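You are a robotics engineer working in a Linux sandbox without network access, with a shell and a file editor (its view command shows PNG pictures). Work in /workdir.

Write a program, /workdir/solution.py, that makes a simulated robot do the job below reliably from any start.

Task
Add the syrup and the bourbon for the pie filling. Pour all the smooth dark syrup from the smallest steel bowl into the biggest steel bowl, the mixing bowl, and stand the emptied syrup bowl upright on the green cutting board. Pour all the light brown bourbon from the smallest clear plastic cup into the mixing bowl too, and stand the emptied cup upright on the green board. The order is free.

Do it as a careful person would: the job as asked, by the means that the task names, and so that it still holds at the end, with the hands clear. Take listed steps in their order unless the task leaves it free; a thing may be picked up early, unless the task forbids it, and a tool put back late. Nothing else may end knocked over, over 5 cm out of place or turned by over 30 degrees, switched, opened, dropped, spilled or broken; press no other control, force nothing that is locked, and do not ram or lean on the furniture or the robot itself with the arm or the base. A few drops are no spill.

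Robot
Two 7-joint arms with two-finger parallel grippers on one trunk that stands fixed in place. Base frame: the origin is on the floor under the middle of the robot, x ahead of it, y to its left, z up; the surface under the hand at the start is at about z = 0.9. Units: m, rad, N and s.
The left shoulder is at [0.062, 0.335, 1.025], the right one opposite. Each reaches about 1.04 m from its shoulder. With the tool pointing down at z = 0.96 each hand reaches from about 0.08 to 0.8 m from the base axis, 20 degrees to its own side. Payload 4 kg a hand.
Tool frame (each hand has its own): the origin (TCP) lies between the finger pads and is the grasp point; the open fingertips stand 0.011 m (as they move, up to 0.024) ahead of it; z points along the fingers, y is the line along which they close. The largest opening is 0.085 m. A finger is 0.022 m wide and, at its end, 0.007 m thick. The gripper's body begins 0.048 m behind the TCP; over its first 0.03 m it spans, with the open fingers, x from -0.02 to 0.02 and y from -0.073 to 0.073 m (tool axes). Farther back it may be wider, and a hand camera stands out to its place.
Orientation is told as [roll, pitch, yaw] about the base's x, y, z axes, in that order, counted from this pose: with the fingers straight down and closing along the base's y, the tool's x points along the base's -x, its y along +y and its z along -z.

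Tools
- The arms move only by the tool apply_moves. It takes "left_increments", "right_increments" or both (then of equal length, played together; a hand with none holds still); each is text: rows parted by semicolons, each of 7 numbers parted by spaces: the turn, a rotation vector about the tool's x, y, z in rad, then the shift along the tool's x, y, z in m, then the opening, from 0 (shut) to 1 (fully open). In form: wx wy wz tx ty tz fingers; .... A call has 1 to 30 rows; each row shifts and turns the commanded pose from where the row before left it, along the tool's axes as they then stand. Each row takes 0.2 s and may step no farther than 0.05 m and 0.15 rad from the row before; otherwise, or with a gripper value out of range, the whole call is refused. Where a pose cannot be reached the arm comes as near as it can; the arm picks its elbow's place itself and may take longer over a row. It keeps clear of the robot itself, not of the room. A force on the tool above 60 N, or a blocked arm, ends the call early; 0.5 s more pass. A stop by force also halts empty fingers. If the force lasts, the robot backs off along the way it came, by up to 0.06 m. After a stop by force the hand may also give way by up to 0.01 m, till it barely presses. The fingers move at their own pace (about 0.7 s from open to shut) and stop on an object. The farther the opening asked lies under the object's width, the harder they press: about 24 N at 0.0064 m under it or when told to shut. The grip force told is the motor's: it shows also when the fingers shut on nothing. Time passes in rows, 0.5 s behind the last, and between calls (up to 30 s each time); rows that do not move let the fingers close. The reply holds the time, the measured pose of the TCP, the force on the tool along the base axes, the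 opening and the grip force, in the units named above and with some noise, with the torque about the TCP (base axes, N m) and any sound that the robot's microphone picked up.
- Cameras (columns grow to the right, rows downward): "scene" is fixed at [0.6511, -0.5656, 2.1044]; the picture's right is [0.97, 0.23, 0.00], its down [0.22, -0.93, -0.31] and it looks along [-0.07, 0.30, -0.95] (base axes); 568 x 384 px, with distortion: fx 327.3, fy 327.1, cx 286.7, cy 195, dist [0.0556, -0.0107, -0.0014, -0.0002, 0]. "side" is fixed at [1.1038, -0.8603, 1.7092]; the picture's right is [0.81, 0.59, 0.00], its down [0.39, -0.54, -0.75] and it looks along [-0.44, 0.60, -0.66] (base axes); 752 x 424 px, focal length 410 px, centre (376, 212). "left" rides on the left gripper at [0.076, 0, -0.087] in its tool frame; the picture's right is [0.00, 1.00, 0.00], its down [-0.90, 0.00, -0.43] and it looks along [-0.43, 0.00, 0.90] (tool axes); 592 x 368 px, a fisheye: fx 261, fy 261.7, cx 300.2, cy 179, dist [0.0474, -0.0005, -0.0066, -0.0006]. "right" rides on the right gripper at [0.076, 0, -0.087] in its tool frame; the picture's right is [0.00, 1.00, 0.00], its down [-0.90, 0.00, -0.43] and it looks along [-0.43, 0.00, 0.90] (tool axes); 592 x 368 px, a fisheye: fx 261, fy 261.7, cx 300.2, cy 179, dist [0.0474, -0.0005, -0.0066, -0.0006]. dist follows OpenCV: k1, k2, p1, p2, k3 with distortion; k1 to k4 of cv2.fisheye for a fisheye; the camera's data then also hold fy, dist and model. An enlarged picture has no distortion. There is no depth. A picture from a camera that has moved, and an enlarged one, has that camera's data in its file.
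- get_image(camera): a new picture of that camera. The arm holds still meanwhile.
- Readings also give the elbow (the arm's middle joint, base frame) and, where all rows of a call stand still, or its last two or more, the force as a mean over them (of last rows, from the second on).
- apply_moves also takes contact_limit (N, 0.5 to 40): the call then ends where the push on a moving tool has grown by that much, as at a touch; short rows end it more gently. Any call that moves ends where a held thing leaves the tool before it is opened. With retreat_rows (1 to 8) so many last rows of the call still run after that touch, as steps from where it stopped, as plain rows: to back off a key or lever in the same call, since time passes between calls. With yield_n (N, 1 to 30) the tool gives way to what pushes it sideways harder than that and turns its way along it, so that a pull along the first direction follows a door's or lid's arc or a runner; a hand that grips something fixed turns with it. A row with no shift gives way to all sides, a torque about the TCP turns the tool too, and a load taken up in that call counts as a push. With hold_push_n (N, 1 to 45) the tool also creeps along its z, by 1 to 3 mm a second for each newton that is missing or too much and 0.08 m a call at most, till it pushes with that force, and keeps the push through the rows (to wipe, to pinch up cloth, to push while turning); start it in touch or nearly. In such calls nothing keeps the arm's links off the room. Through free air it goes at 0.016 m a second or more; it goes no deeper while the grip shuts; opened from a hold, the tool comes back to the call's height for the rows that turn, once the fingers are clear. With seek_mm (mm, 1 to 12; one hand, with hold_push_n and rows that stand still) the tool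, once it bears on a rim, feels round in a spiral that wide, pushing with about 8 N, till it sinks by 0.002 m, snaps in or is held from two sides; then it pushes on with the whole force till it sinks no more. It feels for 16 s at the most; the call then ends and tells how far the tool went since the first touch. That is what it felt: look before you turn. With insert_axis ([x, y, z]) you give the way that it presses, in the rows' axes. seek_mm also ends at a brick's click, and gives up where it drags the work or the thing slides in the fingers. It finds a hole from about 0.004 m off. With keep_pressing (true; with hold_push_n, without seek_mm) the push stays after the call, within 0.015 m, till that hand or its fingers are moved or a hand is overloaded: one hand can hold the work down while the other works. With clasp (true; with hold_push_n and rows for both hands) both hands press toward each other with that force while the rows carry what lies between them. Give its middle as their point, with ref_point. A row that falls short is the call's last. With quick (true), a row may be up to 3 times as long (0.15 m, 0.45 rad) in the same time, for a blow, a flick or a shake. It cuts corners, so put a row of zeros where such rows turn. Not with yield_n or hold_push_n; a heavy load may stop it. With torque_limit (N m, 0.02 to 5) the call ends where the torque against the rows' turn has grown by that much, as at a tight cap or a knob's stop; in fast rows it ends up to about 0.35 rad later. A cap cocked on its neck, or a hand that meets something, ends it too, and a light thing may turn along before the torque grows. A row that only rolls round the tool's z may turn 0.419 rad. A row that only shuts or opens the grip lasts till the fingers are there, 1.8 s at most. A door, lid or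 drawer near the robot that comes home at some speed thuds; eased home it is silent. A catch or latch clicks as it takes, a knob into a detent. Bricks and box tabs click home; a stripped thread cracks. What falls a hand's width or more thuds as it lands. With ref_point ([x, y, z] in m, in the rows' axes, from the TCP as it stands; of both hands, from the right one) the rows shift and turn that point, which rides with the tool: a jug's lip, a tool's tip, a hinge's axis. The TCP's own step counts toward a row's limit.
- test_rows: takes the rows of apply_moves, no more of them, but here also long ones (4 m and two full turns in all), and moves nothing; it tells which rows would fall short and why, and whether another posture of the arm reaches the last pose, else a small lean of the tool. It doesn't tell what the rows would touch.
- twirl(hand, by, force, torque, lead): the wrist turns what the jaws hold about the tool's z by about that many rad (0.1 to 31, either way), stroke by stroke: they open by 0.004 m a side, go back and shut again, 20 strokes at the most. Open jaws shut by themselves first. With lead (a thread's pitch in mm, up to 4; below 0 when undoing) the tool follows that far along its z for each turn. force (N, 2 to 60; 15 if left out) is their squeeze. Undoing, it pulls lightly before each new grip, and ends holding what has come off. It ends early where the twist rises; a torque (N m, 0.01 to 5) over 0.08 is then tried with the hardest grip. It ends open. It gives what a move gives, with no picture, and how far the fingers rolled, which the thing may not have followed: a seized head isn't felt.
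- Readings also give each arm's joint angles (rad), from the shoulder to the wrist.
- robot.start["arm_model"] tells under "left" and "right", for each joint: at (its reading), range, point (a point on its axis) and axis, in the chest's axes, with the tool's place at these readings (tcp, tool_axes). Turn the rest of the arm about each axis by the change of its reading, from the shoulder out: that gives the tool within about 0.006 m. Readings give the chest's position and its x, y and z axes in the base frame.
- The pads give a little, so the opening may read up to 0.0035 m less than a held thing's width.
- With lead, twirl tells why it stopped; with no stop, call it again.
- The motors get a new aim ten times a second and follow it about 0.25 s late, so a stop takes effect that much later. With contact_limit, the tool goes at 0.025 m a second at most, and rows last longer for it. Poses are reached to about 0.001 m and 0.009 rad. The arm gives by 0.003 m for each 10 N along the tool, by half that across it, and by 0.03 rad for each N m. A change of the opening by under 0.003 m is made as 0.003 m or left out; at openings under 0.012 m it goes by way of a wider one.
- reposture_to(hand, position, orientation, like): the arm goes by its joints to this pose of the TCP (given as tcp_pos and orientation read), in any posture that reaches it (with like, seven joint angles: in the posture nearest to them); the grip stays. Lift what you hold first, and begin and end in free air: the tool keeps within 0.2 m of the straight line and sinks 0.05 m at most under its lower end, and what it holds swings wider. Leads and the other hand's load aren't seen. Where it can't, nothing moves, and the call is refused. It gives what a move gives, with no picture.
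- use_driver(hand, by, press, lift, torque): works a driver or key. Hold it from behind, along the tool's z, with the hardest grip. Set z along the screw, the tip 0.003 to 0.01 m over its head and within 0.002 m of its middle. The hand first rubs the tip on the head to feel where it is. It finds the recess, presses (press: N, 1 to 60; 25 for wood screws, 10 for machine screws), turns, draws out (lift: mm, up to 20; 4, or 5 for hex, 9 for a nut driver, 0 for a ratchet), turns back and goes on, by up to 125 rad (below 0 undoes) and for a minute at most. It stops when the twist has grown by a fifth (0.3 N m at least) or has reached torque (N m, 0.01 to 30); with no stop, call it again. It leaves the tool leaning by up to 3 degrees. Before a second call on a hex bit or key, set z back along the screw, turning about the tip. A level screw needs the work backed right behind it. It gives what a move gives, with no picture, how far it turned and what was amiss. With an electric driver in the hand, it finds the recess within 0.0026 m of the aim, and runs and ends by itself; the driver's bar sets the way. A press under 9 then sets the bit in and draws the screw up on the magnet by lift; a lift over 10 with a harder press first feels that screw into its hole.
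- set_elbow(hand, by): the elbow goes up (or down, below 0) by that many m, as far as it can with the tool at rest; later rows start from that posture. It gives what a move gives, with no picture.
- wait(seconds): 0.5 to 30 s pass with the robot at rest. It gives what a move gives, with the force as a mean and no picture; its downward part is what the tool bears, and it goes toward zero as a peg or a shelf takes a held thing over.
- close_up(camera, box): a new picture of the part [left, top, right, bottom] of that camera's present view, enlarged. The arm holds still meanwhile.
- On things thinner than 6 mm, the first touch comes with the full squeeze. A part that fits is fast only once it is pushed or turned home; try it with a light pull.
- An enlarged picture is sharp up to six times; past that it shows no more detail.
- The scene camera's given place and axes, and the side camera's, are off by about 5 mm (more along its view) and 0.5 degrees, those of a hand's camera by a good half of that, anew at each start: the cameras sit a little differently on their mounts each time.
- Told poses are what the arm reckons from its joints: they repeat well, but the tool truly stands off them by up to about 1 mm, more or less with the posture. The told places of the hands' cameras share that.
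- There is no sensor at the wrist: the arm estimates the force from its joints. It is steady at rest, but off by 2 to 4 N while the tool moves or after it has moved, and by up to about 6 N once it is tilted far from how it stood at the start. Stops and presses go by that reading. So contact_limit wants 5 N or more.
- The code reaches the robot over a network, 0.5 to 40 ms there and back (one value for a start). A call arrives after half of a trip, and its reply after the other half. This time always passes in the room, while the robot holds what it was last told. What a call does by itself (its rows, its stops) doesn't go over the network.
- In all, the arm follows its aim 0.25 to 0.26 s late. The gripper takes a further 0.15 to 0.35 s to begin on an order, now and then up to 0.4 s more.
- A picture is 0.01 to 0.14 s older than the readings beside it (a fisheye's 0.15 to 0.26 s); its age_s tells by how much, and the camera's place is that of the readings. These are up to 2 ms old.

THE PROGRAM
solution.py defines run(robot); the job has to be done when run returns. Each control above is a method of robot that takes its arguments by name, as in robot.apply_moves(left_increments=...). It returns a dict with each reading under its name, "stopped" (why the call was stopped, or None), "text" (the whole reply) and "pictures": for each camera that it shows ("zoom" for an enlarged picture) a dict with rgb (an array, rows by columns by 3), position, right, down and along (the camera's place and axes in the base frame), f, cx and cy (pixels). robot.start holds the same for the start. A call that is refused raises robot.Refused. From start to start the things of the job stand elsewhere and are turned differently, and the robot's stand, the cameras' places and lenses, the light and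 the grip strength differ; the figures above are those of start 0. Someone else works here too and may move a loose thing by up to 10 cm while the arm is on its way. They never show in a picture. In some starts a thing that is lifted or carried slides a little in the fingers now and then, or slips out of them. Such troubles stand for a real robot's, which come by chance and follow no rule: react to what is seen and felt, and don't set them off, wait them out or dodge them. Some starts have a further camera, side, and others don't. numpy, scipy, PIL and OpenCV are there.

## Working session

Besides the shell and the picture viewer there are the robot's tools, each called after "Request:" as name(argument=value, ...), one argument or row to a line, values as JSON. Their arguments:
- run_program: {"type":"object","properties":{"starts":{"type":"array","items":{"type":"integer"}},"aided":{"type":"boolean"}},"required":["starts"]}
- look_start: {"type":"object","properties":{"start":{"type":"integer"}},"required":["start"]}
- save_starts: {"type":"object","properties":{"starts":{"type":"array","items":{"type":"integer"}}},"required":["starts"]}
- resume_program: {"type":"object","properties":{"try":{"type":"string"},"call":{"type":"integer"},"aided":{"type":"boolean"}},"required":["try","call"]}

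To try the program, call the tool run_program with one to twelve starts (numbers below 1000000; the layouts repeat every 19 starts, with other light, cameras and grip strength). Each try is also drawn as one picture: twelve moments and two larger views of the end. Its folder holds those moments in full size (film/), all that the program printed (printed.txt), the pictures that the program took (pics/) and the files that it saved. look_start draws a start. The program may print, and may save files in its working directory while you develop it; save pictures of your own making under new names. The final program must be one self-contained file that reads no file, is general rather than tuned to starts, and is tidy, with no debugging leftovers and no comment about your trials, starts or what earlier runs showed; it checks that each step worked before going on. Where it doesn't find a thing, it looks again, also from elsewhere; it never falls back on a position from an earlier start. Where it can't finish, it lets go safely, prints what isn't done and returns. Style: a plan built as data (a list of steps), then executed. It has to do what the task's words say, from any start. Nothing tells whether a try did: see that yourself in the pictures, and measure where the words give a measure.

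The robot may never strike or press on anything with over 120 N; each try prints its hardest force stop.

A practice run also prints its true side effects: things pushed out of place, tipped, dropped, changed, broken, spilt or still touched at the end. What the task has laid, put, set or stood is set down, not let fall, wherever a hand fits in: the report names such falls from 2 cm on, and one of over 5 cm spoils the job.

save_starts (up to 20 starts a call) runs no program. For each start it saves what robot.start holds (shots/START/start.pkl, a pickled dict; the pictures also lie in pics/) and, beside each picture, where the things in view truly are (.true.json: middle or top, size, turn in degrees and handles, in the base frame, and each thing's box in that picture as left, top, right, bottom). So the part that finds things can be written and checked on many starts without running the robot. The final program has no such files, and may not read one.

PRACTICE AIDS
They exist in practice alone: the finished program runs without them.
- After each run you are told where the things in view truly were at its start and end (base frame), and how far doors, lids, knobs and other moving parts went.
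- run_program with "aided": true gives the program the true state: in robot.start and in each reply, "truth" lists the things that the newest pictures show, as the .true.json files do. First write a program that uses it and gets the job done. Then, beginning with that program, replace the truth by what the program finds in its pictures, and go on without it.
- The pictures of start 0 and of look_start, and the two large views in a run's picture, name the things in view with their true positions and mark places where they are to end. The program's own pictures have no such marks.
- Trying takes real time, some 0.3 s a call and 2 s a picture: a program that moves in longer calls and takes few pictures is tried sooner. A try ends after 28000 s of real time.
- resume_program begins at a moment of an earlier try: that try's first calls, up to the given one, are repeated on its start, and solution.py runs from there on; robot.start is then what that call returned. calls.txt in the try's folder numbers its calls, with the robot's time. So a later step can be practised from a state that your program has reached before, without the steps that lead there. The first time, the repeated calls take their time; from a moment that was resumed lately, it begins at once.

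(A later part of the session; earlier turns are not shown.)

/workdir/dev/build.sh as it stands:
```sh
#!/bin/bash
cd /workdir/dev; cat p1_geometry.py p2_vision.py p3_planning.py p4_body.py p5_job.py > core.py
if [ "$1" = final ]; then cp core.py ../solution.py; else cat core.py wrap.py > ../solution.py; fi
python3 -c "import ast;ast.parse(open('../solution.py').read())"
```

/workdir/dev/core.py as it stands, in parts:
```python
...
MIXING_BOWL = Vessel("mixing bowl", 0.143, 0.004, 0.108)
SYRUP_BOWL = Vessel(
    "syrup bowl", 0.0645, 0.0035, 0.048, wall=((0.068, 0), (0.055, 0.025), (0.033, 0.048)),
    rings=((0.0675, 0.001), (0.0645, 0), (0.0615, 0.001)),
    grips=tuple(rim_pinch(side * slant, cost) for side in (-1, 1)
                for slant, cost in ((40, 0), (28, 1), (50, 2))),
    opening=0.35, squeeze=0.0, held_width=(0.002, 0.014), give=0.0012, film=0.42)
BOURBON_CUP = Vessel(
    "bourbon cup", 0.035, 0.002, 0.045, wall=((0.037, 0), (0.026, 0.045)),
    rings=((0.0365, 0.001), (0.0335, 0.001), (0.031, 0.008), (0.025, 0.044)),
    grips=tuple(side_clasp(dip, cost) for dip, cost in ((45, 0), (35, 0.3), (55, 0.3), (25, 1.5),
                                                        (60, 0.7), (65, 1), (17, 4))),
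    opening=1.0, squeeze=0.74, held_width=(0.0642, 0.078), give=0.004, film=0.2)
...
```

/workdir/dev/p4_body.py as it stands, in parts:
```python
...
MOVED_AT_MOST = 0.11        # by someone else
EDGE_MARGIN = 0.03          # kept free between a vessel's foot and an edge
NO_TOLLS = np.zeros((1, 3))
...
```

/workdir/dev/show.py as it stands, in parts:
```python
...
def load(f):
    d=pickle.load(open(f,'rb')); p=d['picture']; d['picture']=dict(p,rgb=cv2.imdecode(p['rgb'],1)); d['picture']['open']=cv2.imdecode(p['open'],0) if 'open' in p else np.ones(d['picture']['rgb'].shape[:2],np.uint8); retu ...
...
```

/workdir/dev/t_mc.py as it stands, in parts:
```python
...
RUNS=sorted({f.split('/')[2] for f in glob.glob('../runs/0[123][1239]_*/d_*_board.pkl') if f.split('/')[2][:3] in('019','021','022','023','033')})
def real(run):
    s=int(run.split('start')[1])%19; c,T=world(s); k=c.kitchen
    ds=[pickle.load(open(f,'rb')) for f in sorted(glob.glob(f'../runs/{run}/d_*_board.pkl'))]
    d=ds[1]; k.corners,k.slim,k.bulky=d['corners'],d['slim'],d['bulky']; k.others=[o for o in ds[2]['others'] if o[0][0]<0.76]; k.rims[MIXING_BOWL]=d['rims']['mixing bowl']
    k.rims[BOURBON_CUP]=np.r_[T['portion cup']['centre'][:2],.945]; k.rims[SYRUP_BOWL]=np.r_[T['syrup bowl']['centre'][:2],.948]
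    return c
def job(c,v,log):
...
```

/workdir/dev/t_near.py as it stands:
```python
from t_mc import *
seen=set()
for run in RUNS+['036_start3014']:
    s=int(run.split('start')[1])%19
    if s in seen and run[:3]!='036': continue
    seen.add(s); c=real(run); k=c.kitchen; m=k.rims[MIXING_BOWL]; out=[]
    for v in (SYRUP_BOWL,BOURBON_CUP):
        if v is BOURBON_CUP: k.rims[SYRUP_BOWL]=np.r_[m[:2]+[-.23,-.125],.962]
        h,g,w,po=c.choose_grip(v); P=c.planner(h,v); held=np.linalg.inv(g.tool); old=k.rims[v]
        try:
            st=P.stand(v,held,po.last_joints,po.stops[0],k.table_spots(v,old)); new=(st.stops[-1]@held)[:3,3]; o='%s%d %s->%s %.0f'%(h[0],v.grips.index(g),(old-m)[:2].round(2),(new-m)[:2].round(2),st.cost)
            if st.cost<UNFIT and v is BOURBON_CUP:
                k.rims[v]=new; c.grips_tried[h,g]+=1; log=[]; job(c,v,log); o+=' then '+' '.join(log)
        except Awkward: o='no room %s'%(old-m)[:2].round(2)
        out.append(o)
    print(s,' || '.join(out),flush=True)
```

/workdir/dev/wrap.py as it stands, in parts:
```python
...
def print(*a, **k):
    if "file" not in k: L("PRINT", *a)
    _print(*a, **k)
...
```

Request:
run_program(
  starts=[4021,4022,4023,4024,4025,4026,4027,4028,4029,4030,4031,4032],
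)

```text
start 4021: the program ran to its end; ended at 216 s after 117 calls; force stops 0; side effects: none; picture: runs/038_start4021/film.png
truly, at the start (base frame, m): syrup bowl middle [0.834, 0.28, 0.924], turned -33.0 degrees; mixing bowl middle [0.525, -0.198, 0.969], turned 90.0 degrees; green cutting board top [0.467, -0.364, 0.914], turned 90.0 degrees; portion cup middle [0.997, -0.172, 0.923], turned -143.0 degrees; chocolate chip bowl middle [0.438, 0.404, 0.929], turned 90.0 degrees; side towel middle [0.275, 0.351, 0.919], its own corners [[0.189, 0.233, 0.932], [0.226, 0.248, 0.925], [0.308, 0.246, 0.932], [0.302, 0.242, 0.927]], 15% lying open; pecan bowl middle [0.52, 0.245, 0.926], turned 90.0 degrees; egg yolk middle [0.397, 0.041, 0.909]; egg bowl middle [0.408, 0.02, 0.929], turned 90.0 degrees; egg yolk middle [0.432, 0.02, 0.909]; sugar cup middle [0.56, 0.052, 0.938], turned 90.0 degrees; egg yolk middle [0.396, 0.0, 0.909]; butter cup middle [0.663, 0.113, 0.938], turned 90.0 degrees; cutting board middle [0.467, -0.364, 0.908], turned 92.0 degrees; non-slip mat middle [0.514, -0.335, 0.901], turned 91.0 degrees
truly, at the end (base frame, m): syrup bowl middle [0.272, -0.147, 0.939], turned -151.0 degrees; mixing bowl middle [0.525, -0.198, 0.969], turned 90.0 degrees; green cutting board top [0.467, -0.364, 0.914], turned 90.0 degrees; portion cup middle [0.289, -0.283, 0.938], turned -65.0 degrees; rubber spatula middle [0.472, -0.599, 0.92], turned 2.0 degrees; balloon whisk middle [0.479, -0.483, 0.942], turned -2.0 degrees; pastry shell middle [0.517, -0.887, 0.927], turned 90.0 degrees; tart dish middle [0.517, -0.887, 0.922], turned 90.0 degrees; sheet pan middle [0.517, -0.905, 0.913], turned 87.0 degrees
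The job is done.

start 4022: the program ran to its end; ended at 217 s after 117 calls; force stops 0; side effects: none; picture: runs/038_start4022/film.png
truly, at the start (base frame, m): syrup bowl middle [0.874, 0.175, 0.924], turned 141.0 degrees; mixing bowl middle [0.525, -0.298, 0.969], turned 90.0 degrees; green cutting board top [0.467, -0.464, 0.914], turned 90.0 degrees; portion cup middle [0.855, -0.253, 0.923], turned 20.0 degrees; chocolate chip bowl middle [0.438, 0.304, 0.929], turned 90.0 degrees; pecan bowl middle [0.52, 0.145, 0.926], turned 90.0 degrees; side towel middle [0.275, 0.251, 0.919], its own corners [[0.189, 0.133, 0.932], [0.227, 0.148, 0.925], [0.308, 0.146, 0.932], [0.302, 0.141, 0.927]], 15% lying open; egg bowl middle [0.408, -0.08, 0.929], turned 90.0 degrees; egg yolk middle [0.396, -0.1, 0.909]; egg yolk middle [0.397, -0.059, 0.909]; egg yolk middle [0.432, -0.08, 0.909]; butter cup middle [0.663, 0.013, 0.938], turned 90.0 degrees; sugar cup middle [0.56, -0.048, 0.938], turned 90.0 degrees
truly, at the end (base frame, m): syrup bowl middle [0.287, -0.235, 0.939], turned 42.0 degrees; mixing bowl middle [0.525, -0.298, 0.969], turned 90.0 degrees; portion cup middle [0.364, -0.451, 0.938], turned 67.0 degrees; balloon whisk middle [0.479, -0.583, 0.942], turned -2.0 degrees; rubber spatula middle [0.472, -0.699, 0.92], turned 2.0 degrees
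The job is done.

start 4023: the program ran to its end; ended at 211 s after 116 calls; force stops 0; side effects: none; picture: runs/038_start4023/film.png
truly, at the start (base frame, m): syrup bowl middle [0.881, 0.215, 0.924], turned 115.0 degrees; mixing bowl middle [0.475, -0.248, 0.969], turned 90.0 degrees; green cutting board top [0.417, -0.414, 0.914], turned 90.0 degrees; portion cup middle [0.853, 0.047, 0.923], turned 22.0 degrees; chocolate chip bowl middle [0.388, 0.354, 0.929], turned 90.0 degrees; side towel middle [0.225, 0.301, 0.919], its own corners [[0.139, 0.183, 0.932], [0.177, 0.198, 0.925], [0.258, 0.196, 0.932], [0.252, 0.191, 0.927]], 15% lying open; pecan bowl middle [0.47, 0.195, 0.926], turned 90.0 degrees; egg bowl middle [0.358, -0.03, 0.929], turned 90.0 degrees; egg yolk middle [0.346, -0.05, 0.909]; egg yolk middle [0.382, -0.03, 0.909]; egg yolk middle [0.347, -0.009, 0.909]; sugar cup middle [0.51, 0.002, 0.938], turned 90.0 degrees; butter cup middle [0.613, 0.063, 0.938], turned 90.0 degrees
truly, at the end (base frame, m): syrup bowl middle [0.231, -0.183, 0.939], turned -10.0 degrees; mixing bowl middle [0.475, -0.248, 0.969], turned 90.0 degrees; green cutting board top [0.417, -0.414, 0.914], turned 90.0 degrees; portion cup middle [0.239, -0.43, 0.938], turned -45.0 degrees; rubber spatula middle [0.422, -0.649, 0.92], turned 2.0 degrees; balloon whisk middle [0.429, -0.533, 0.942], turned -2.0 degrees; pastry shell middle [0.467, -0.937, 0.927], turned 90.0 degrees; tart dish middle [0.467, -0.937, 0.922], turned 90.0 degrees; sheet pan middle [0.467, -0.955, 0.913], turned 87.0 degrees
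The job is done.

start 4024: the program ran to its end; ended at 278 s after 154 calls; force stops 0; side effects: none; picture: runs/038_start4024/film.png
truly, at the start (base frame, m): syrup bowl middle [0.834, 0.293, 0.924], turned 102.0 degrees; mixing bowl middle [0.475, -0.298, 0.969], turned 90.0 degrees; green cutting board top [0.417, -0.464, 0.914], turned 90.0 degrees; portion cup middle [0.899, -0.206, 0.923], turned 147.0 degrees; chocolate chip bowl middle [0.388, 0.304, 0.929], turned 90.0 degrees; side towel middle [0.225, 0.251, 0.919], its own corners [[0.139, 0.133, 0.932], [0.177, 0.148, 0.925], [0.258, 0.146, 0.932], [0.252, 0.141, 0.927]], 15% lying open; pecan bowl middle [0.47, 0.145, 0.926], turned 90.0 degrees; egg bowl middle [0.358, -0.08, 0.929], turned 90.0 degrees; egg yolk middle [0.346, -0.1, 0.909]; egg yolk middle [0.382, -0.08, 0.909]; egg yolk middle [0.347, -0.059, 0.909]; sugar cup middle [0.51, -0.048, 0.938], turned 90.0 degrees; cutting board middle [0.417, -0.464, 0.908], turned 92.0 degrees; butter cup middle [0.613, 0.013, 0.938], turned 90.0 degrees
truly, at the end (base frame, m): syrup bowl middle [0.229, -0.237, 0.939], turned -41.0 degrees; mixing bowl middle [0.475, -0.298, 0.969], turned 90.0 degrees; green cutting board top [0.417, -0.464, 0.914], turned 90.0 degrees; portion cup middle [0.239, -0.49, 0.938], turned -161.0 degrees; balloon whisk middle [0.429, -0.583, 0.942], turned -2.0 degrees; rubber spatula middle [0.422, -0.699, 0.92], turned 2.0 degrees; pastry shell middle [0.467, -0.987, 0.927], turned 90.0 degrees; tart dish middle [0.467, -0.987, 0.922], turned 90.0 degrees
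Trouble in the step 'pick up the syrup bowl': the syrup bowl has slid in the fingers.
The job is done.

start 4025: the program ran to its end; ended at 212 s after 115 calls; force stops 0; side effects: none; picture: runs/038_start4025/film.png
truly, at the start (base frame, m): syrup bowl middle [0.801, 0.197, 0.924], turned 47.0 degrees; mixing bowl middle [0.575, -0.298, 0.969], turned 90.0 degrees; green cutting board top [0.517, -0.464, 0.914], turned 90.0 degrees; portion cup middle [0.98, -0.231, 0.923], turned -37.0 degrees; side towel middle [0.325, 0.251, 0.919], its own corners [[0.239, 0.133, 0.932], [0.276, 0.148, 0.925], [0.358, 0.146, 0.932], [0.352, 0.142, 0.927]], 15% lying open; chocolate chip bowl middle [0.488, 0.304, 0.929], turned 90.0 degrees; pecan bowl middle [0.57, 0.145, 0.926], turned 90.0 degrees; egg bowl middle [0.458, -0.08, 0.929], turned 90.0 degrees; egg yolk middle [0.446, -0.1, 0.909]; egg yolk middle [0.447, -0.059, 0.909]; egg yolk middle [0.482, -0.08, 0.909]
truly, at the end (base frame, m): syrup bowl middle [0.367, -0.448, 0.939], turned 31.0 degrees; mixing bowl middle [0.575, -0.298, 0.969], turned 90.0 degrees; green cutting board top [0.517, -0.464, 0.914], turned 90.0 degrees; portion cup middle [0.356, -0.247, 0.938], turned -85.0 degrees; balloon whisk middle [0.529, -0.583, 0.942], turned -2.0 degrees; rubber spatula middle [0.522, -0.699, 0.92], turned 2.0 degrees
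The job is done.

start 4026: the program ran to its end; ended at 211 s after 117 calls; force stops 0; side effects: none; picture: runs/038_start4026/film.png
truly, at the start (base frame, m): syrup bowl middle [0.83, 0.231, 0.924], turned 25.0 degrees; mixing bowl middle [0.475, -0.298, 0.969], turned 90.0 degrees; green cutting board top [0.417, -0.464, 0.914], turned 90.0 degrees; portion cup middle [0.932, -0.086, 0.923], turned 176.0 degrees; chocolate chip bowl middle [0.388, 0.304, 0.929], turned 90.0 degrees; side towel middle [0.225, 0.251, 0.919], its own corners [[0.139, 0.133, 0.932], [0.176, 0.148, 0.925], [0.258, 0.146, 0.932], [0.252, 0.142, 0.927]], 15% lying open; pecan bowl middle [0.47, 0.145, 0.926], turned 90.0 degrees; egg bowl middle [0.358, -0.08, 0.929], turned 90.0 degrees; egg yolk middle [0.346, -0.1, 0.909]; egg yolk middle [0.382, -0.08, 0.909]; egg yolk middle [0.347, -0.059, 0.909]; sugar cup middle [0.51, -0.048, 0.938], turned 90.0 degrees; butter cup middle [0.613, 0.013, 0.938], turned 90.0 degrees
truly, at the end (base frame, m): syrup bowl middle [0.231, -0.238, 0.939], turned -100.0 degrees; mixing bowl middle [0.475, -0.298, 0.969], turned 90.0 degrees; green cutting board top [0.417, -0.464, 0.914], turned 90.0 degrees; portion cup middle [0.265, -0.409, 0.938], turned -139.0 degrees; balloon whisk middle [0.429, -0.583, 0.942], turned -2.0 degrees; rubber spatula middle [0.422, -0.699, 0.92], turned 2.0 degrees; pastry shell middle [0.467, -0.987, 0.927], turned 90.0 degrees; tart dish middle [0.467, -0.987, 0.922], turned 90.0 degrees
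The job is done.

start 4027: the program ran to its end; ended at 213 s after 116 calls; force stops 0; side effects: none; picture: runs/038_start4027/film.png
truly, at the start (base frame, m): syrup bowl middle [0.91, 0.201, 0.924], turned 87.0 degrees; mixing bowl middle [0.525, -0.248, 0.969], turned 90.0 degrees; green cutting board top [0.467, -0.414, 0.914], turned 90.0 degrees; portion cup middle [0.869, -0.336, 0.923], turned -116.0 degrees; chocolate chip bowl middle [0.438, 0.354, 0.929], turned 90.0 degrees; side towel middle [0.275, 0.301, 0.919], its own corners [[0.189, 0.183, 0.932], [0.227, 0.198, 0.925], [0.308, 0.196, 0.932], [0.302, 0.191, 0.927]], 15% lying open; pecan bowl middle [0.52, 0.195, 0.926], turned 90.0 degrees; egg bowl middle [0.408, -0.03, 0.929], turned 90.0 degrees; egg yolk middle [0.396, -0.05, 0.909]; egg yolk middle [0.397, -0.009, 0.909]; egg yolk middle [0.432, -0.03, 0.909]; sugar cup middle [0.56, 0.002, 0.938], turned 90.0 degrees; butter cup middle [0.663, 0.063, 0.938], turned 90.0 degrees; cutting board middle [0.467, -0.414, 0.908], turned 92.0 degrees
truly, at the end (base frame, m): syrup bowl middle [0.276, -0.192, 0.939], turned -21.0 degrees; mixing bowl middle [0.525, -0.248, 0.969], turned 90.0 degrees; green cutting board top [0.467, -0.414, 0.914], turned 90.0 degrees; portion cup middle [0.308, -0.356, 0.938], turned -42.0 degrees; balloon whisk middle [0.479, -0.533, 0.942], turned -2.0 degrees; rubber spatula middle [0.472, -0.649, 0.92], turned 2.0 degrees; pastry shell middle [0.517, -0.937, 0.927], turned 90.0 degrees; tart dish middle [0.517, -0.937, 0.922], turned 90.0 degrees
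The job is done.

start 4028: the program ran to its end; ended at 213 s after 116 calls; force stops 0; side effects: none; picture: runs/038_start4028/film.png
truly, at the start (base frame, m): syrup bowl middle [0.793, 0.238, 0.924], turned -93.0 degrees; mixing bowl middle [0.525, -0.248, 0.969], turned 90.0 degrees; green cutting board top [0.467, -0.414, 0.914], turned 90.0 degrees; portion cup middle [0.855, 0.101, 0.923], turned 119.0 degrees; chocolate chip bowl middle [0.438, 0.354, 0.929], turned 90.0 degrees; side towel middle [0.275, 0.301, 0.919], its own corners [[0.189, 0.183, 0.932], [0.227, 0.198, 0.925], [0.308, 0.196, 0.932], [0.302, 0.191, 0.927]], 15% lying open; pecan bowl middle [0.52, 0.195, 0.926], turned 90.0 degrees; egg bowl middle [0.408, -0.03, 0.929], turned 90.0 degrees; egg yolk middle [0.396, -0.05, 0.909]; egg yolk middle [0.432, -0.03, 0.909]; egg yolk middle [0.397, -0.009, 0.909]; sugar cup middle [0.56, 0.002, 0.938], turned 90.0 degrees; butter cup middle [0.663, 0.063, 0.938], turned 90.0 degrees
truly, at the end (base frame, m): syrup bowl middle [0.322, -0.412, 0.939], turned -176.0 degrees; mixing bowl middle [0.525, -0.248, 0.969], turned 90.0 degrees; green cutting board top [0.467, -0.414, 0.914], turned 90.0 degrees; portion cup middle [0.282, -0.184, 0.938], turned 80.0 degrees; balloon whisk middle [0.479, -0.533, 0.942], turned -2.0 degrees; rubber spatula middle [0.472, -0.649, 0.92], turned 2.0 degrees; pastry shell middle [0.517, -0.937, 0.927], turned 90.0 degrees; tart dish middle [0.517, -0.937, 0.922], turned 90.0 degrees
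The job is done.

start 4029: the program ran to its end; ended at 215 s after 118 calls; force stops 0; side effects: none; picture: runs/038_start4029/film.png
truly, at the start (base frame, m): syrup bowl middle [0.895, 0.205, 0.924], turned 171.0 degrees; mixing bowl middle [0.525, -0.248, 0.969], turned 90.0 degrees; green cutting board top [0.467, -0.414, 0.914], turned 90.0 degrees; portion cup middle [0.816, 0.02, 0.923], turned 134.0 degrees; chocolate chip bowl middle [0.438, 0.354, 0.929], turned 90.0 degrees; side towel middle [0.275, 0.301, 0.919], its own corners [[0.189, 0.183, 0.932], [0.227, 0.198, 0.925], [0.308, 0.196, 0.932], [0.302, 0.191, 0.927]], 15% lying open; pecan bowl middle [0.52, 0.195, 0.926], turned 90.0 degrees; egg bowl middle [0.408, -0.03, 0.929], turned 90.0 degrees; egg yolk middle [0.396, -0.05, 0.909]; egg yolk middle [0.432, -0.03, 0.909]; egg yolk middle [0.397, -0.009, 0.909]; sugar cup middle [0.56, 0.002, 0.938], turned 90.0 degrees; butter cup middle [0.663, 0.063, 0.938], turned 90.0 degrees
truly, at the end (base frame, m): syrup bowl middle [0.324, -0.425, 0.939], turned 61.0 degrees; mixing bowl middle [0.525, -0.248, 0.969], turned 90.0 degrees; green cutting board top [0.467, -0.414, 0.914], turned 90.0 degrees; portion cup middle [0.3, -0.199, 0.938], turned 80.0 degrees; balloon whisk middle [0.479, -0.533, 0.942], turned -2.0 degrees; rubber spatula middle [0.472, -0.649, 0.92], turned 2.0 degrees; pastry shell middle [0.517, -0.937, 0.927], turned 90.0 degrees; tart dish middle [0.517, -0.937, 0.922], turned 90.0 degrees
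The job is done.

start 4030: the program ran to its end; ended at 213 s after 116 calls; force stops 0; side effects: none; picture: runs/038_start4030/film.png
truly, at the start (base frame, m): syrup bowl middle [0.746, 0.35, 0.924], turned 180.0 degrees; mixing bowl middle [0.475, -0.248, 0.969], turned 90.0 degrees; green cutting board top [0.417, -0.414, 0.914], turned 90.0 degrees; portion cup middle [0.869, 0.031, 0.923], turned -50.0 degrees; chocolate chip bowl middle [0.388, 0.354, 0.929], turned 90.0 degrees; side towel middle [0.225, 0.301, 0.919], its own corners [[0.139, 0.183, 0.932], [0.177, 0.198, 0.925], [0.258, 0.196, 0.932], [0.252, 0.191, 0.927]], 15% lying open; pecan bowl middle [0.47, 0.195, 0.926], turned 90.0 degrees; egg bowl middle [0.358, -0.03, 0.929], turned 90.0 degrees; egg yolk middle [0.346, -0.05, 0.909]; egg yolk middle [0.382, -0.03, 0.909]; egg yolk middle [0.347, -0.009, 0.909]; sugar cup middle [0.51, 0.002, 0.938], turned 90.0 degrees; butter cup middle [0.613, 0.063, 0.938], turned 90.0 degrees
truly, at the end (base frame, m): syrup bowl middle [0.242, -0.188, 0.939], turned 57.0 degrees; mixing bowl middle [0.475, -0.248, 0.969], turned 90.0 degrees; green cutting board top [0.417, -0.414, 0.914], turned 90.0 degrees; portion cup middle [0.248, -0.436, 0.938], turned -120.0 degrees; rubber spatula middle [0.422, -0.649, 0.92], turned 1.0 degrees; balloon whisk middle [0.429, -0.533, 0.942], turned -2.0 degrees; pastry shell middle [0.467, -0.937, 0.927], turned 90.0 degrees; tart dish middle [0.467, -0.937, 0.922], turned 90.0 degrees; sheet pan middle [0.467, -0.955, 0.913], turned 87.0 degrees
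The job is done.

start 4031: the program ran to its end; ended at 211 s after 115 calls; force stops 0; side effects: none; picture: runs/038_start4031/film.png
truly, at the start (base frame, m): syrup bowl middle [0.738, 0.374, 0.924], turned -17.0 degrees; mixing bowl middle [0.525, -0.248, 0.969], turned 90.0 degrees; green cutting board top [0.467, -0.414, 0.914], turned 90.0 degrees; portion cup middle [0.796, 0.032, 0.923], turned 29.0 degrees; egg bowl middle [0.408, -0.03, 0.929], turned 90.0 degrees; egg yolk middle [0.396, -0.05, 0.909]; pecan bowl middle [0.52, 0.195, 0.926], turned 90.0 degrees; egg yolk middle [0.397, -0.009, 0.909]; side towel middle [0.275, 0.301, 0.919], its own corners [[0.189, 0.183, 0.932], [0.226, 0.198, 0.925], [0.308, 0.196, 0.932], [0.302, 0.192, 0.927]], 15% lying open; egg yolk middle [0.432, -0.03, 0.909]; chocolate chip bowl middle [0.438, 0.354, 0.929], turned 90.0 degrees; sugar cup middle [0.56, 0.002, 0.938], turned 90.0 degrees
truly, at the end (base frame, m): syrup bowl middle [0.331, -0.408, 0.939], turned -113.0 degrees; mixing bowl middle [0.525, -0.248, 0.969], turned 90.0 degrees; green cutting board top [0.467, -0.414, 0.914], turned 90.0 degrees; portion cup middle [0.3, -0.197, 0.938], turned -34.0 degrees; balloon whisk middle [0.479, -0.533, 0.942], turned -2.0 degrees; rubber spatula middle [0.472, -0.649, 0.92], turned 2.0 degrees; pastry shell middle [0.517, -0.937, 0.927], turned 90.0 degrees; tart dish middle [0.517, -0.937, 0.922], turned 90.0 degrees
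The job is done.

start 4032: the program ran to its end; ended at 215 s after 119 calls; force stops 0; side effects: none; picture: runs/038_start4032/film.png
truly, at the start (base frame, m): syrup bowl middle [0.796, 0.112, 0.924], turned -47.0 degrees; mixing bowl middle [0.475, -0.298, 0.969], turned 90.0 degrees; green cutting board top [0.417, -0.464, 0.914], turned 90.0 degrees; portion cup middle [0.931, -0.287, 0.923], turned 63.0 degrees; chocolate chip bowl middle [0.388, 0.304, 0.929], turned 90.0 degrees; side towel middle [0.225, 0.251, 0.919], its own corners [[0.139, 0.133, 0.932], [0.176, 0.148, 0.925], [0.258, 0.146, 0.932], [0.252, 0.142, 0.927]], 15% lying open; pecan bowl middle [0.47, 0.145, 0.926], turned 90.0 degrees; egg bowl middle [0.358, -0.08, 0.929], turned 90.0 degrees; egg yolk middle [0.346, -0.1, 0.909]; egg yolk middle [0.382, -0.08, 0.909]; egg yolk middle [0.347, -0.059, 0.909]; cutting board middle [0.417, -0.464, 0.908], turned 92.0 degrees; butter cup middle [0.613, 0.013, 0.938], turned 90.0 degrees
truly, at the end (base frame, m): syrup bowl middle [0.238, -0.263, 0.939], turned -117.0 degrees; mixing bowl middle [0.475, -0.298, 0.969], turned 90.0 degrees; green cutting board top [0.417, -0.464, 0.914], turned 90.0 degrees; portion cup middle [0.261, -0.451, 0.938], turned 110.0 degrees; balloon whisk middle [0.429, -0.583, 0.942], turned -2.0 degrees; rubber spatula middle [0.422, -0.699, 0.92], turned 2.0 degrees; pastry shell middle [0.467, -0.987, 0.927], turned 90.0 degrees; tart dish middle [0.467, -0.987, 0.922], turned 90.0 degrees
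The job is done.
```

```bash
cd /workdir/dev && cat > t_margin.py <<'E'
from t_mc import *
core.EDGE_MARGIN=float(sys.argv[1])
runs=RUNS+['036_start3014','036_start3017','037_start3014','037_start4','037_start16','037_start17']
runs.sort(key=lambda r:int(r.split('start')[1])%19); seen=Counter()
for run in runs:
    s=int(run.split('start')[1])%19; seen[s]+=1
    if seen[s]>2 and run[:3] not in('036','037'): continue
    c=real(run); log=[]; job(c,SYRUP_BOWL,log); log.append('||'); job(c,BOURBON_CUP,log); k=c.kitchen; m=k.rims[MIXING_BOWL]
    b=k.rims[SYRUP_BOWL]-m
    print(s,run,*log,'bowl',b[:2].round(3),'gap %.0f'%(1e3*(np.hypot(*b[:2])-.215)),flush=True)
E
(timeout 570 python t_margin.py 0.038 > /tmp/m38.txt 2>&1 & 
python - <<'E'
import glob,pickle,re,numpy as np,json
# true board edge against the perceived one, at the corner that is used
import sys; sys.path.insert(0,'.')
errs=[]
for r in sorted(glob.glob('../runs/0[123]*_start*')):
    f=sorted(glob.glob(r+'/d_*_board.pkl'))
    if not f or r[8:11]<'019': continue
    s=int(r.split('start')[1])%19; T={}
    for g in glob.glob(f'../shots/{s}/pics/*.true.json'):
        for t in json.load(open(g))['things']: T[t['name']]=t
    m=np.array(T['mixing bowl']['centre'][:2]); a=np.radians(2); R=np.array([[np.cos(a),-np.sin(a)],[np.sin(a),np.cos(a)]])
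    true=m+[-.058,-.166]+R@[-.235,.305]; c=pickle.load(open(f[0],'rb'))['corners'][:,:2]
    errs.append(c[np.linalg.norm(c-true,axis=1).argmin()]-true)
errs=np.array(errs)*1e3; print('corner error mm: mean',errs.mean(0).round(1),'std',errs.std(0).round(1),'min',errs.min(0).round(1),'max',errs.max(0).round(1),len(errs))
E
wait); cat /tmp/m38.txt
```

```text
corner error mm: mean [-5.1 -2.2] std [3.2 2.8] min [-15.8  -8.8] max [1.6 3.1] 46
0 019_start19 l0 0/3/2 [-0.23  0.06] || l0 0/3/1 [-0.21 -0.14] bowl [-0.231  0.055] gap 22
0 022_start38 l0 0/3/2 [-0.23  0.04] || l0 0/3/0 [-0.21 -0.16] bowl [-0.234  0.045] gap 23
1 019_start20 l0 0/3/2 [-0.24  0.03] || r2 2/3/3 [-0.21 -0.18] bowl [-0.237  0.029] gap 24
1 022_start39 l0 0/3/1 [-0.22 -0.1 ] || r2 3/3/1 [-0.22  0.05] bowl [-0.222 -0.095] gap 27
2 019_start21 l0 0/3/5 [-0.23  0.06] || r1 0/3/5 [-0.18 -0.1 ] bowl [-0.232  0.057] gap 23
2 033_start2 l0 0/3/2 [-0.23  0.05] || l0 0/3/1 [-0.22 -0.19] bowl [-0.234  0.054] gap 25
3 021_start22 l0 0/3/0 [-0.19 -0.16] || r4 15/3/1 [-0.22  0.05] bowl [-0.187 -0.162] gap 33
3 021_start41 l0 0/3/1 [-0.22 -0.12] || r4 8/3/1 [-0.22  0.04] bowl [-0.216 -0.125] gap 34
4 019_start23 l0 0/3/2 [-0.23  0.06] || r1 0/3/1 [-0.21 -0.1 ] bowl [-0.232  0.056] gap 24
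4 023_start61 l0 0/3/2 [-0.23  0.06] || r1 0/4/1 [-0.21 -0.09] bowl [-0.231  0.06 ] gap 24
4 037_start4 l0 0/3/2 [-0.23  0.06] || r1 0/4/1 [-0.21 -0.11] bowl [-0.231  0.058] gap 23
5 021_start24 l0 0/3/2 [-0.23  0.06] || r1 1/3/2 [-0.21 -0.09] bowl [-0.229  0.059] gap 21
5 022_start43 l0 0/3/1 [-0.23 -0.08] || r0 0/3/2 [-0.13 -0.18] bowl [-0.227 -0.082] gap 26
6 019_start25 l0 0/3/1 [-0.22 -0.11] || l0 0/3/1 [-0.23  0.02] bowl [-0.218 -0.114] gap 31
6 022_start44 l0 0/3/0 [-0.18 -0.17] || l0 0/3/1 [-0.23  0.  ] bowl [-0.182 -0.167] gap 32
7 021_start26 l0 0/3/1 [-0.22 -0.12] || r5 2/3/1 [-0.22  0.04] bowl [-0.216 -0.123] gap 34
8 019_start27 l0 0/3/2 [-0.23  0.05] || r0 0/3/2 [-0.2  -0.12] bowl [-0.233  0.051] gap 23
9 021_start28 l0 0/3/3 [-0.23  0.04] || r1 1/3/2 [-0.21 -0.15] bowl [-0.231  0.04 ] gap 19
10 019_start29 l0 0/3/2 [-0.23  0.05] || r1 2/3/1 [-0.2  -0.12] bowl [-0.233  0.051] gap 24
10 021_start29 l0 0/3/2 [-0.23  0.05] || r1 2/3/0 [-0.2  -0.12] bowl [-0.232  0.051] gap 22
11 019_start30 l0 0/3/0 [-0.2  -0.15] || r0 5/3/3 [-0.23  0.06] bowl [-0.203 -0.153] gap 39
11 021_start30 l0 0/3/7 [-0.23  0.04] || r1 0/3/7 [-0.22 -0.19] bowl [-0.23   0.045] gap 19
12 019_start31 l0 0/3/2 [-0.23  0.05] || r1 5/3/1 [-0.22 -0.09] bowl [-0.234  0.046] gap 24
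12 022_start50 l0 0/3/2 [-0.23  0.05] || r1 5/3/1 [-0.21 -0.09] bowl [-0.232  0.054] gap 23
12 036_start3014 l0 0/3/2 [-0.23  0.05] || r1 5/3/1 [-0.21 -0.1 ] bowl [-0.231  0.054] gap 22
12 037_start3014 l0 0/3/2 [-0.23  0.05] || r1 5/3/1 [-0.21 -0.1 ] bowl [-0.231  0.054] gap 22
13 019_start32 l0 0/3/2 [-0.22 -0.11] || r2 0/3/2 [-0.21  0.06] bowl [-0.22  -0.111] gap 31
14 021_start33 l0 0/3/2 [-0.23  0.04] || l0 0/3/1 [-0.23 -0.2 ] bowl [-0.234  0.044] gap 23
14 022_start52 l0 0/3/2 [-0.23  0.04] || l0 0/3/0 [-0.23 -0.19] bowl [-0.235  0.04 ] gap 23
15 019_start34 l0 0/3/2 [-0.23  0.05] || r2 2/4/2 [-0.21 -0.18] bowl [-0.233  0.048] gap 23
15 036_start3017 l0 0/3/2 [-0.23  0.05] || r1 1/3/1 [-0.18 -0.12] bowl [-0.231  0.052] gap 21
16 021_start35 l0 0/3/0 [-0.22 -0.12] || r1 1/3/1 [-0.22  0.04] bowl [-0.219 -0.118] gap 34
16 023_start54 l0 1/3/0 [-0.19 -0.16] || r1 1/3/3 [-0.23  0.  ] bowl [-0.186 -0.163] gap 32
16 037_start16 l0 0/3/0 [-0.22 -0.12] || r1 1/3/3 [-0.23  0.02] bowl [-0.218 -0.12 ] gap 34
17 019_start36 l0 0/3/2 [-0.23  0.05] || r1 0/4/1 [-0.19 -0.16] bowl [-0.23   0.054] gap 21
17 022_start55 l0 0/3/2 [-0.23  0.06] || r1 0/4/1 [-0.18 -0.12] bowl [-0.23  0.06] gap 23
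17 037_start17 l0 0/3/2 [-0.23  0.06] || r1 0/4/1 [-0.18 -0.12] bowl [-0.229  0.059] gap 22
18 021_start37 l0 0/3/1 [-0.22 -0.1 ] || r2 0/3/1 [-0.22  0.05] bowl [-0.224 -0.104] gap 32
```

```bash
cd /workdir/dev && sed -i 's/^EDGE_MARGIN = 0.03          #/EDGE_MARGIN = 0.038         #/' p4_body.py && ./build.sh final && grep -n "EDGE_MARGIN" ../solution.py && cp ../solution.py /tmp/solution_v5.py && (timeout 570 python t_mc.py 5 200 > /tmp/mc5.txt 2>&1 & (timeout 250 python t_near.py > /tmp/n.txt 2>&1; timeout 300 python t_mc.py 6 200 > /tmp/mc6.txt 2>&1); wait); sort -n /tmp/n.txt | sed 's/.*||//' ; cat /tmp/mc5.txt /tmp/mc6.txt | wc -l; cat /tmp/mc5.txt /tmp/mc6.txt | grep "FAIL\|TABLE\|Error"
```

```text
883:EDGE_MARGIN = 0.038         # kept free between a vessel's foot and an edge
905:        return bool(inside(self.corners, self.rims[vessel], vessel.wall[-1][0] + EDGE_MARGIN / 2))
1030:        to_edge = edge * Obstacles.CELL - EDGE_MARGIN - vessel.wall[-1][0]
 l0 [0.33 0.35]->[0.25 0.16] 1 then r2 0/3/1 [-0.22  0.04]
 r2 [0.3  0.27]->[0.25 0.21] 1 then r5 3/3/1 [-0.21  0.05]
 l0 [0.39 0.28]->[0.31 0.2 ] 0 then l2 0/3/0 [-0.22  0.04]
 r4 [0.27 0.28]->[0.22 0.22] 5 then r2 6/3/5 [-0.11 -0.19]
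 r0 [0.45 0.01]->[0.32 0.  ] 0 then r4 1/5/3 [-0.22  0.04]
 r0 [ 0.39 -0.03]->[ 0.27 -0.15] 0 then r2 0/3/1 [-0.22  0.05]
 l0 [0.4  0.34]->[0.28 0.12] 0 then r2 0/3/1 [-0.22  0.05]
 no room [0.26 0.  ]
 no room [0.25 0.21]
 l0 [0.31 0.22]->[0.26 0.16] 0 then r0 0/3/6 [-0.22  0.04]
 l3 [0.43 0.2 ]->[0.32 0.08] 2 then l1 0/3/1 [-0.23  0.01]
 r0 [0.41 0.2 ]->[0.27 0.1 ] 0 then r4 1/3/2 [-0.21  0.06]
 r1 [0.47 0.02]->[ 0.29 -0.17] 0 then r4 1/3/1 [-0.22  0.05]
 r1 [0.47 0.03]->[ 0.28 -0.16] 0 then r4 1/3/1 [-0.22  0.05]
 r2 [0.33 0.04]->[0.27 0.01] 1 then r5 1/4/1 [-0.22  0.04]
 l2 [0.38 0.29]->[0.28 0.16] 0 then l0 0/3/1 [-0.22  0.04]
 r0 [0.42 0.09]->[0.33 0.04] 0 then l3 3/3/3 [-0.24  0.  ]
 r1 [0.4  0.07]->[ 0.32 -0.  ] 1 then r2 1/3/3 [-0.24  0.06]
 l3 [0.45 0.22]->[0.36 0.15] 0 then l1 0/5/2 [-0.22  0.02]
 r2 [ 0.34 -0.09]->[ 0.28 -0.1 ] 0 then r5 1/3/1 [-0.22  0.05]
62
```

```bash
cd /workdir && cmp solution.py /tmp/solution_v5.py && cmp solution.py dev/core.py && echo "final build in place" && grep -c "practice\|pickle\|open(" solution.py; pgrep -fa "t_mc|t_near|t_margin" ; ls runs | tail -3; cp -r dev dev_bak7
```

```text
final build in place
0
038_start4030
038_start4031
038_start4032
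```

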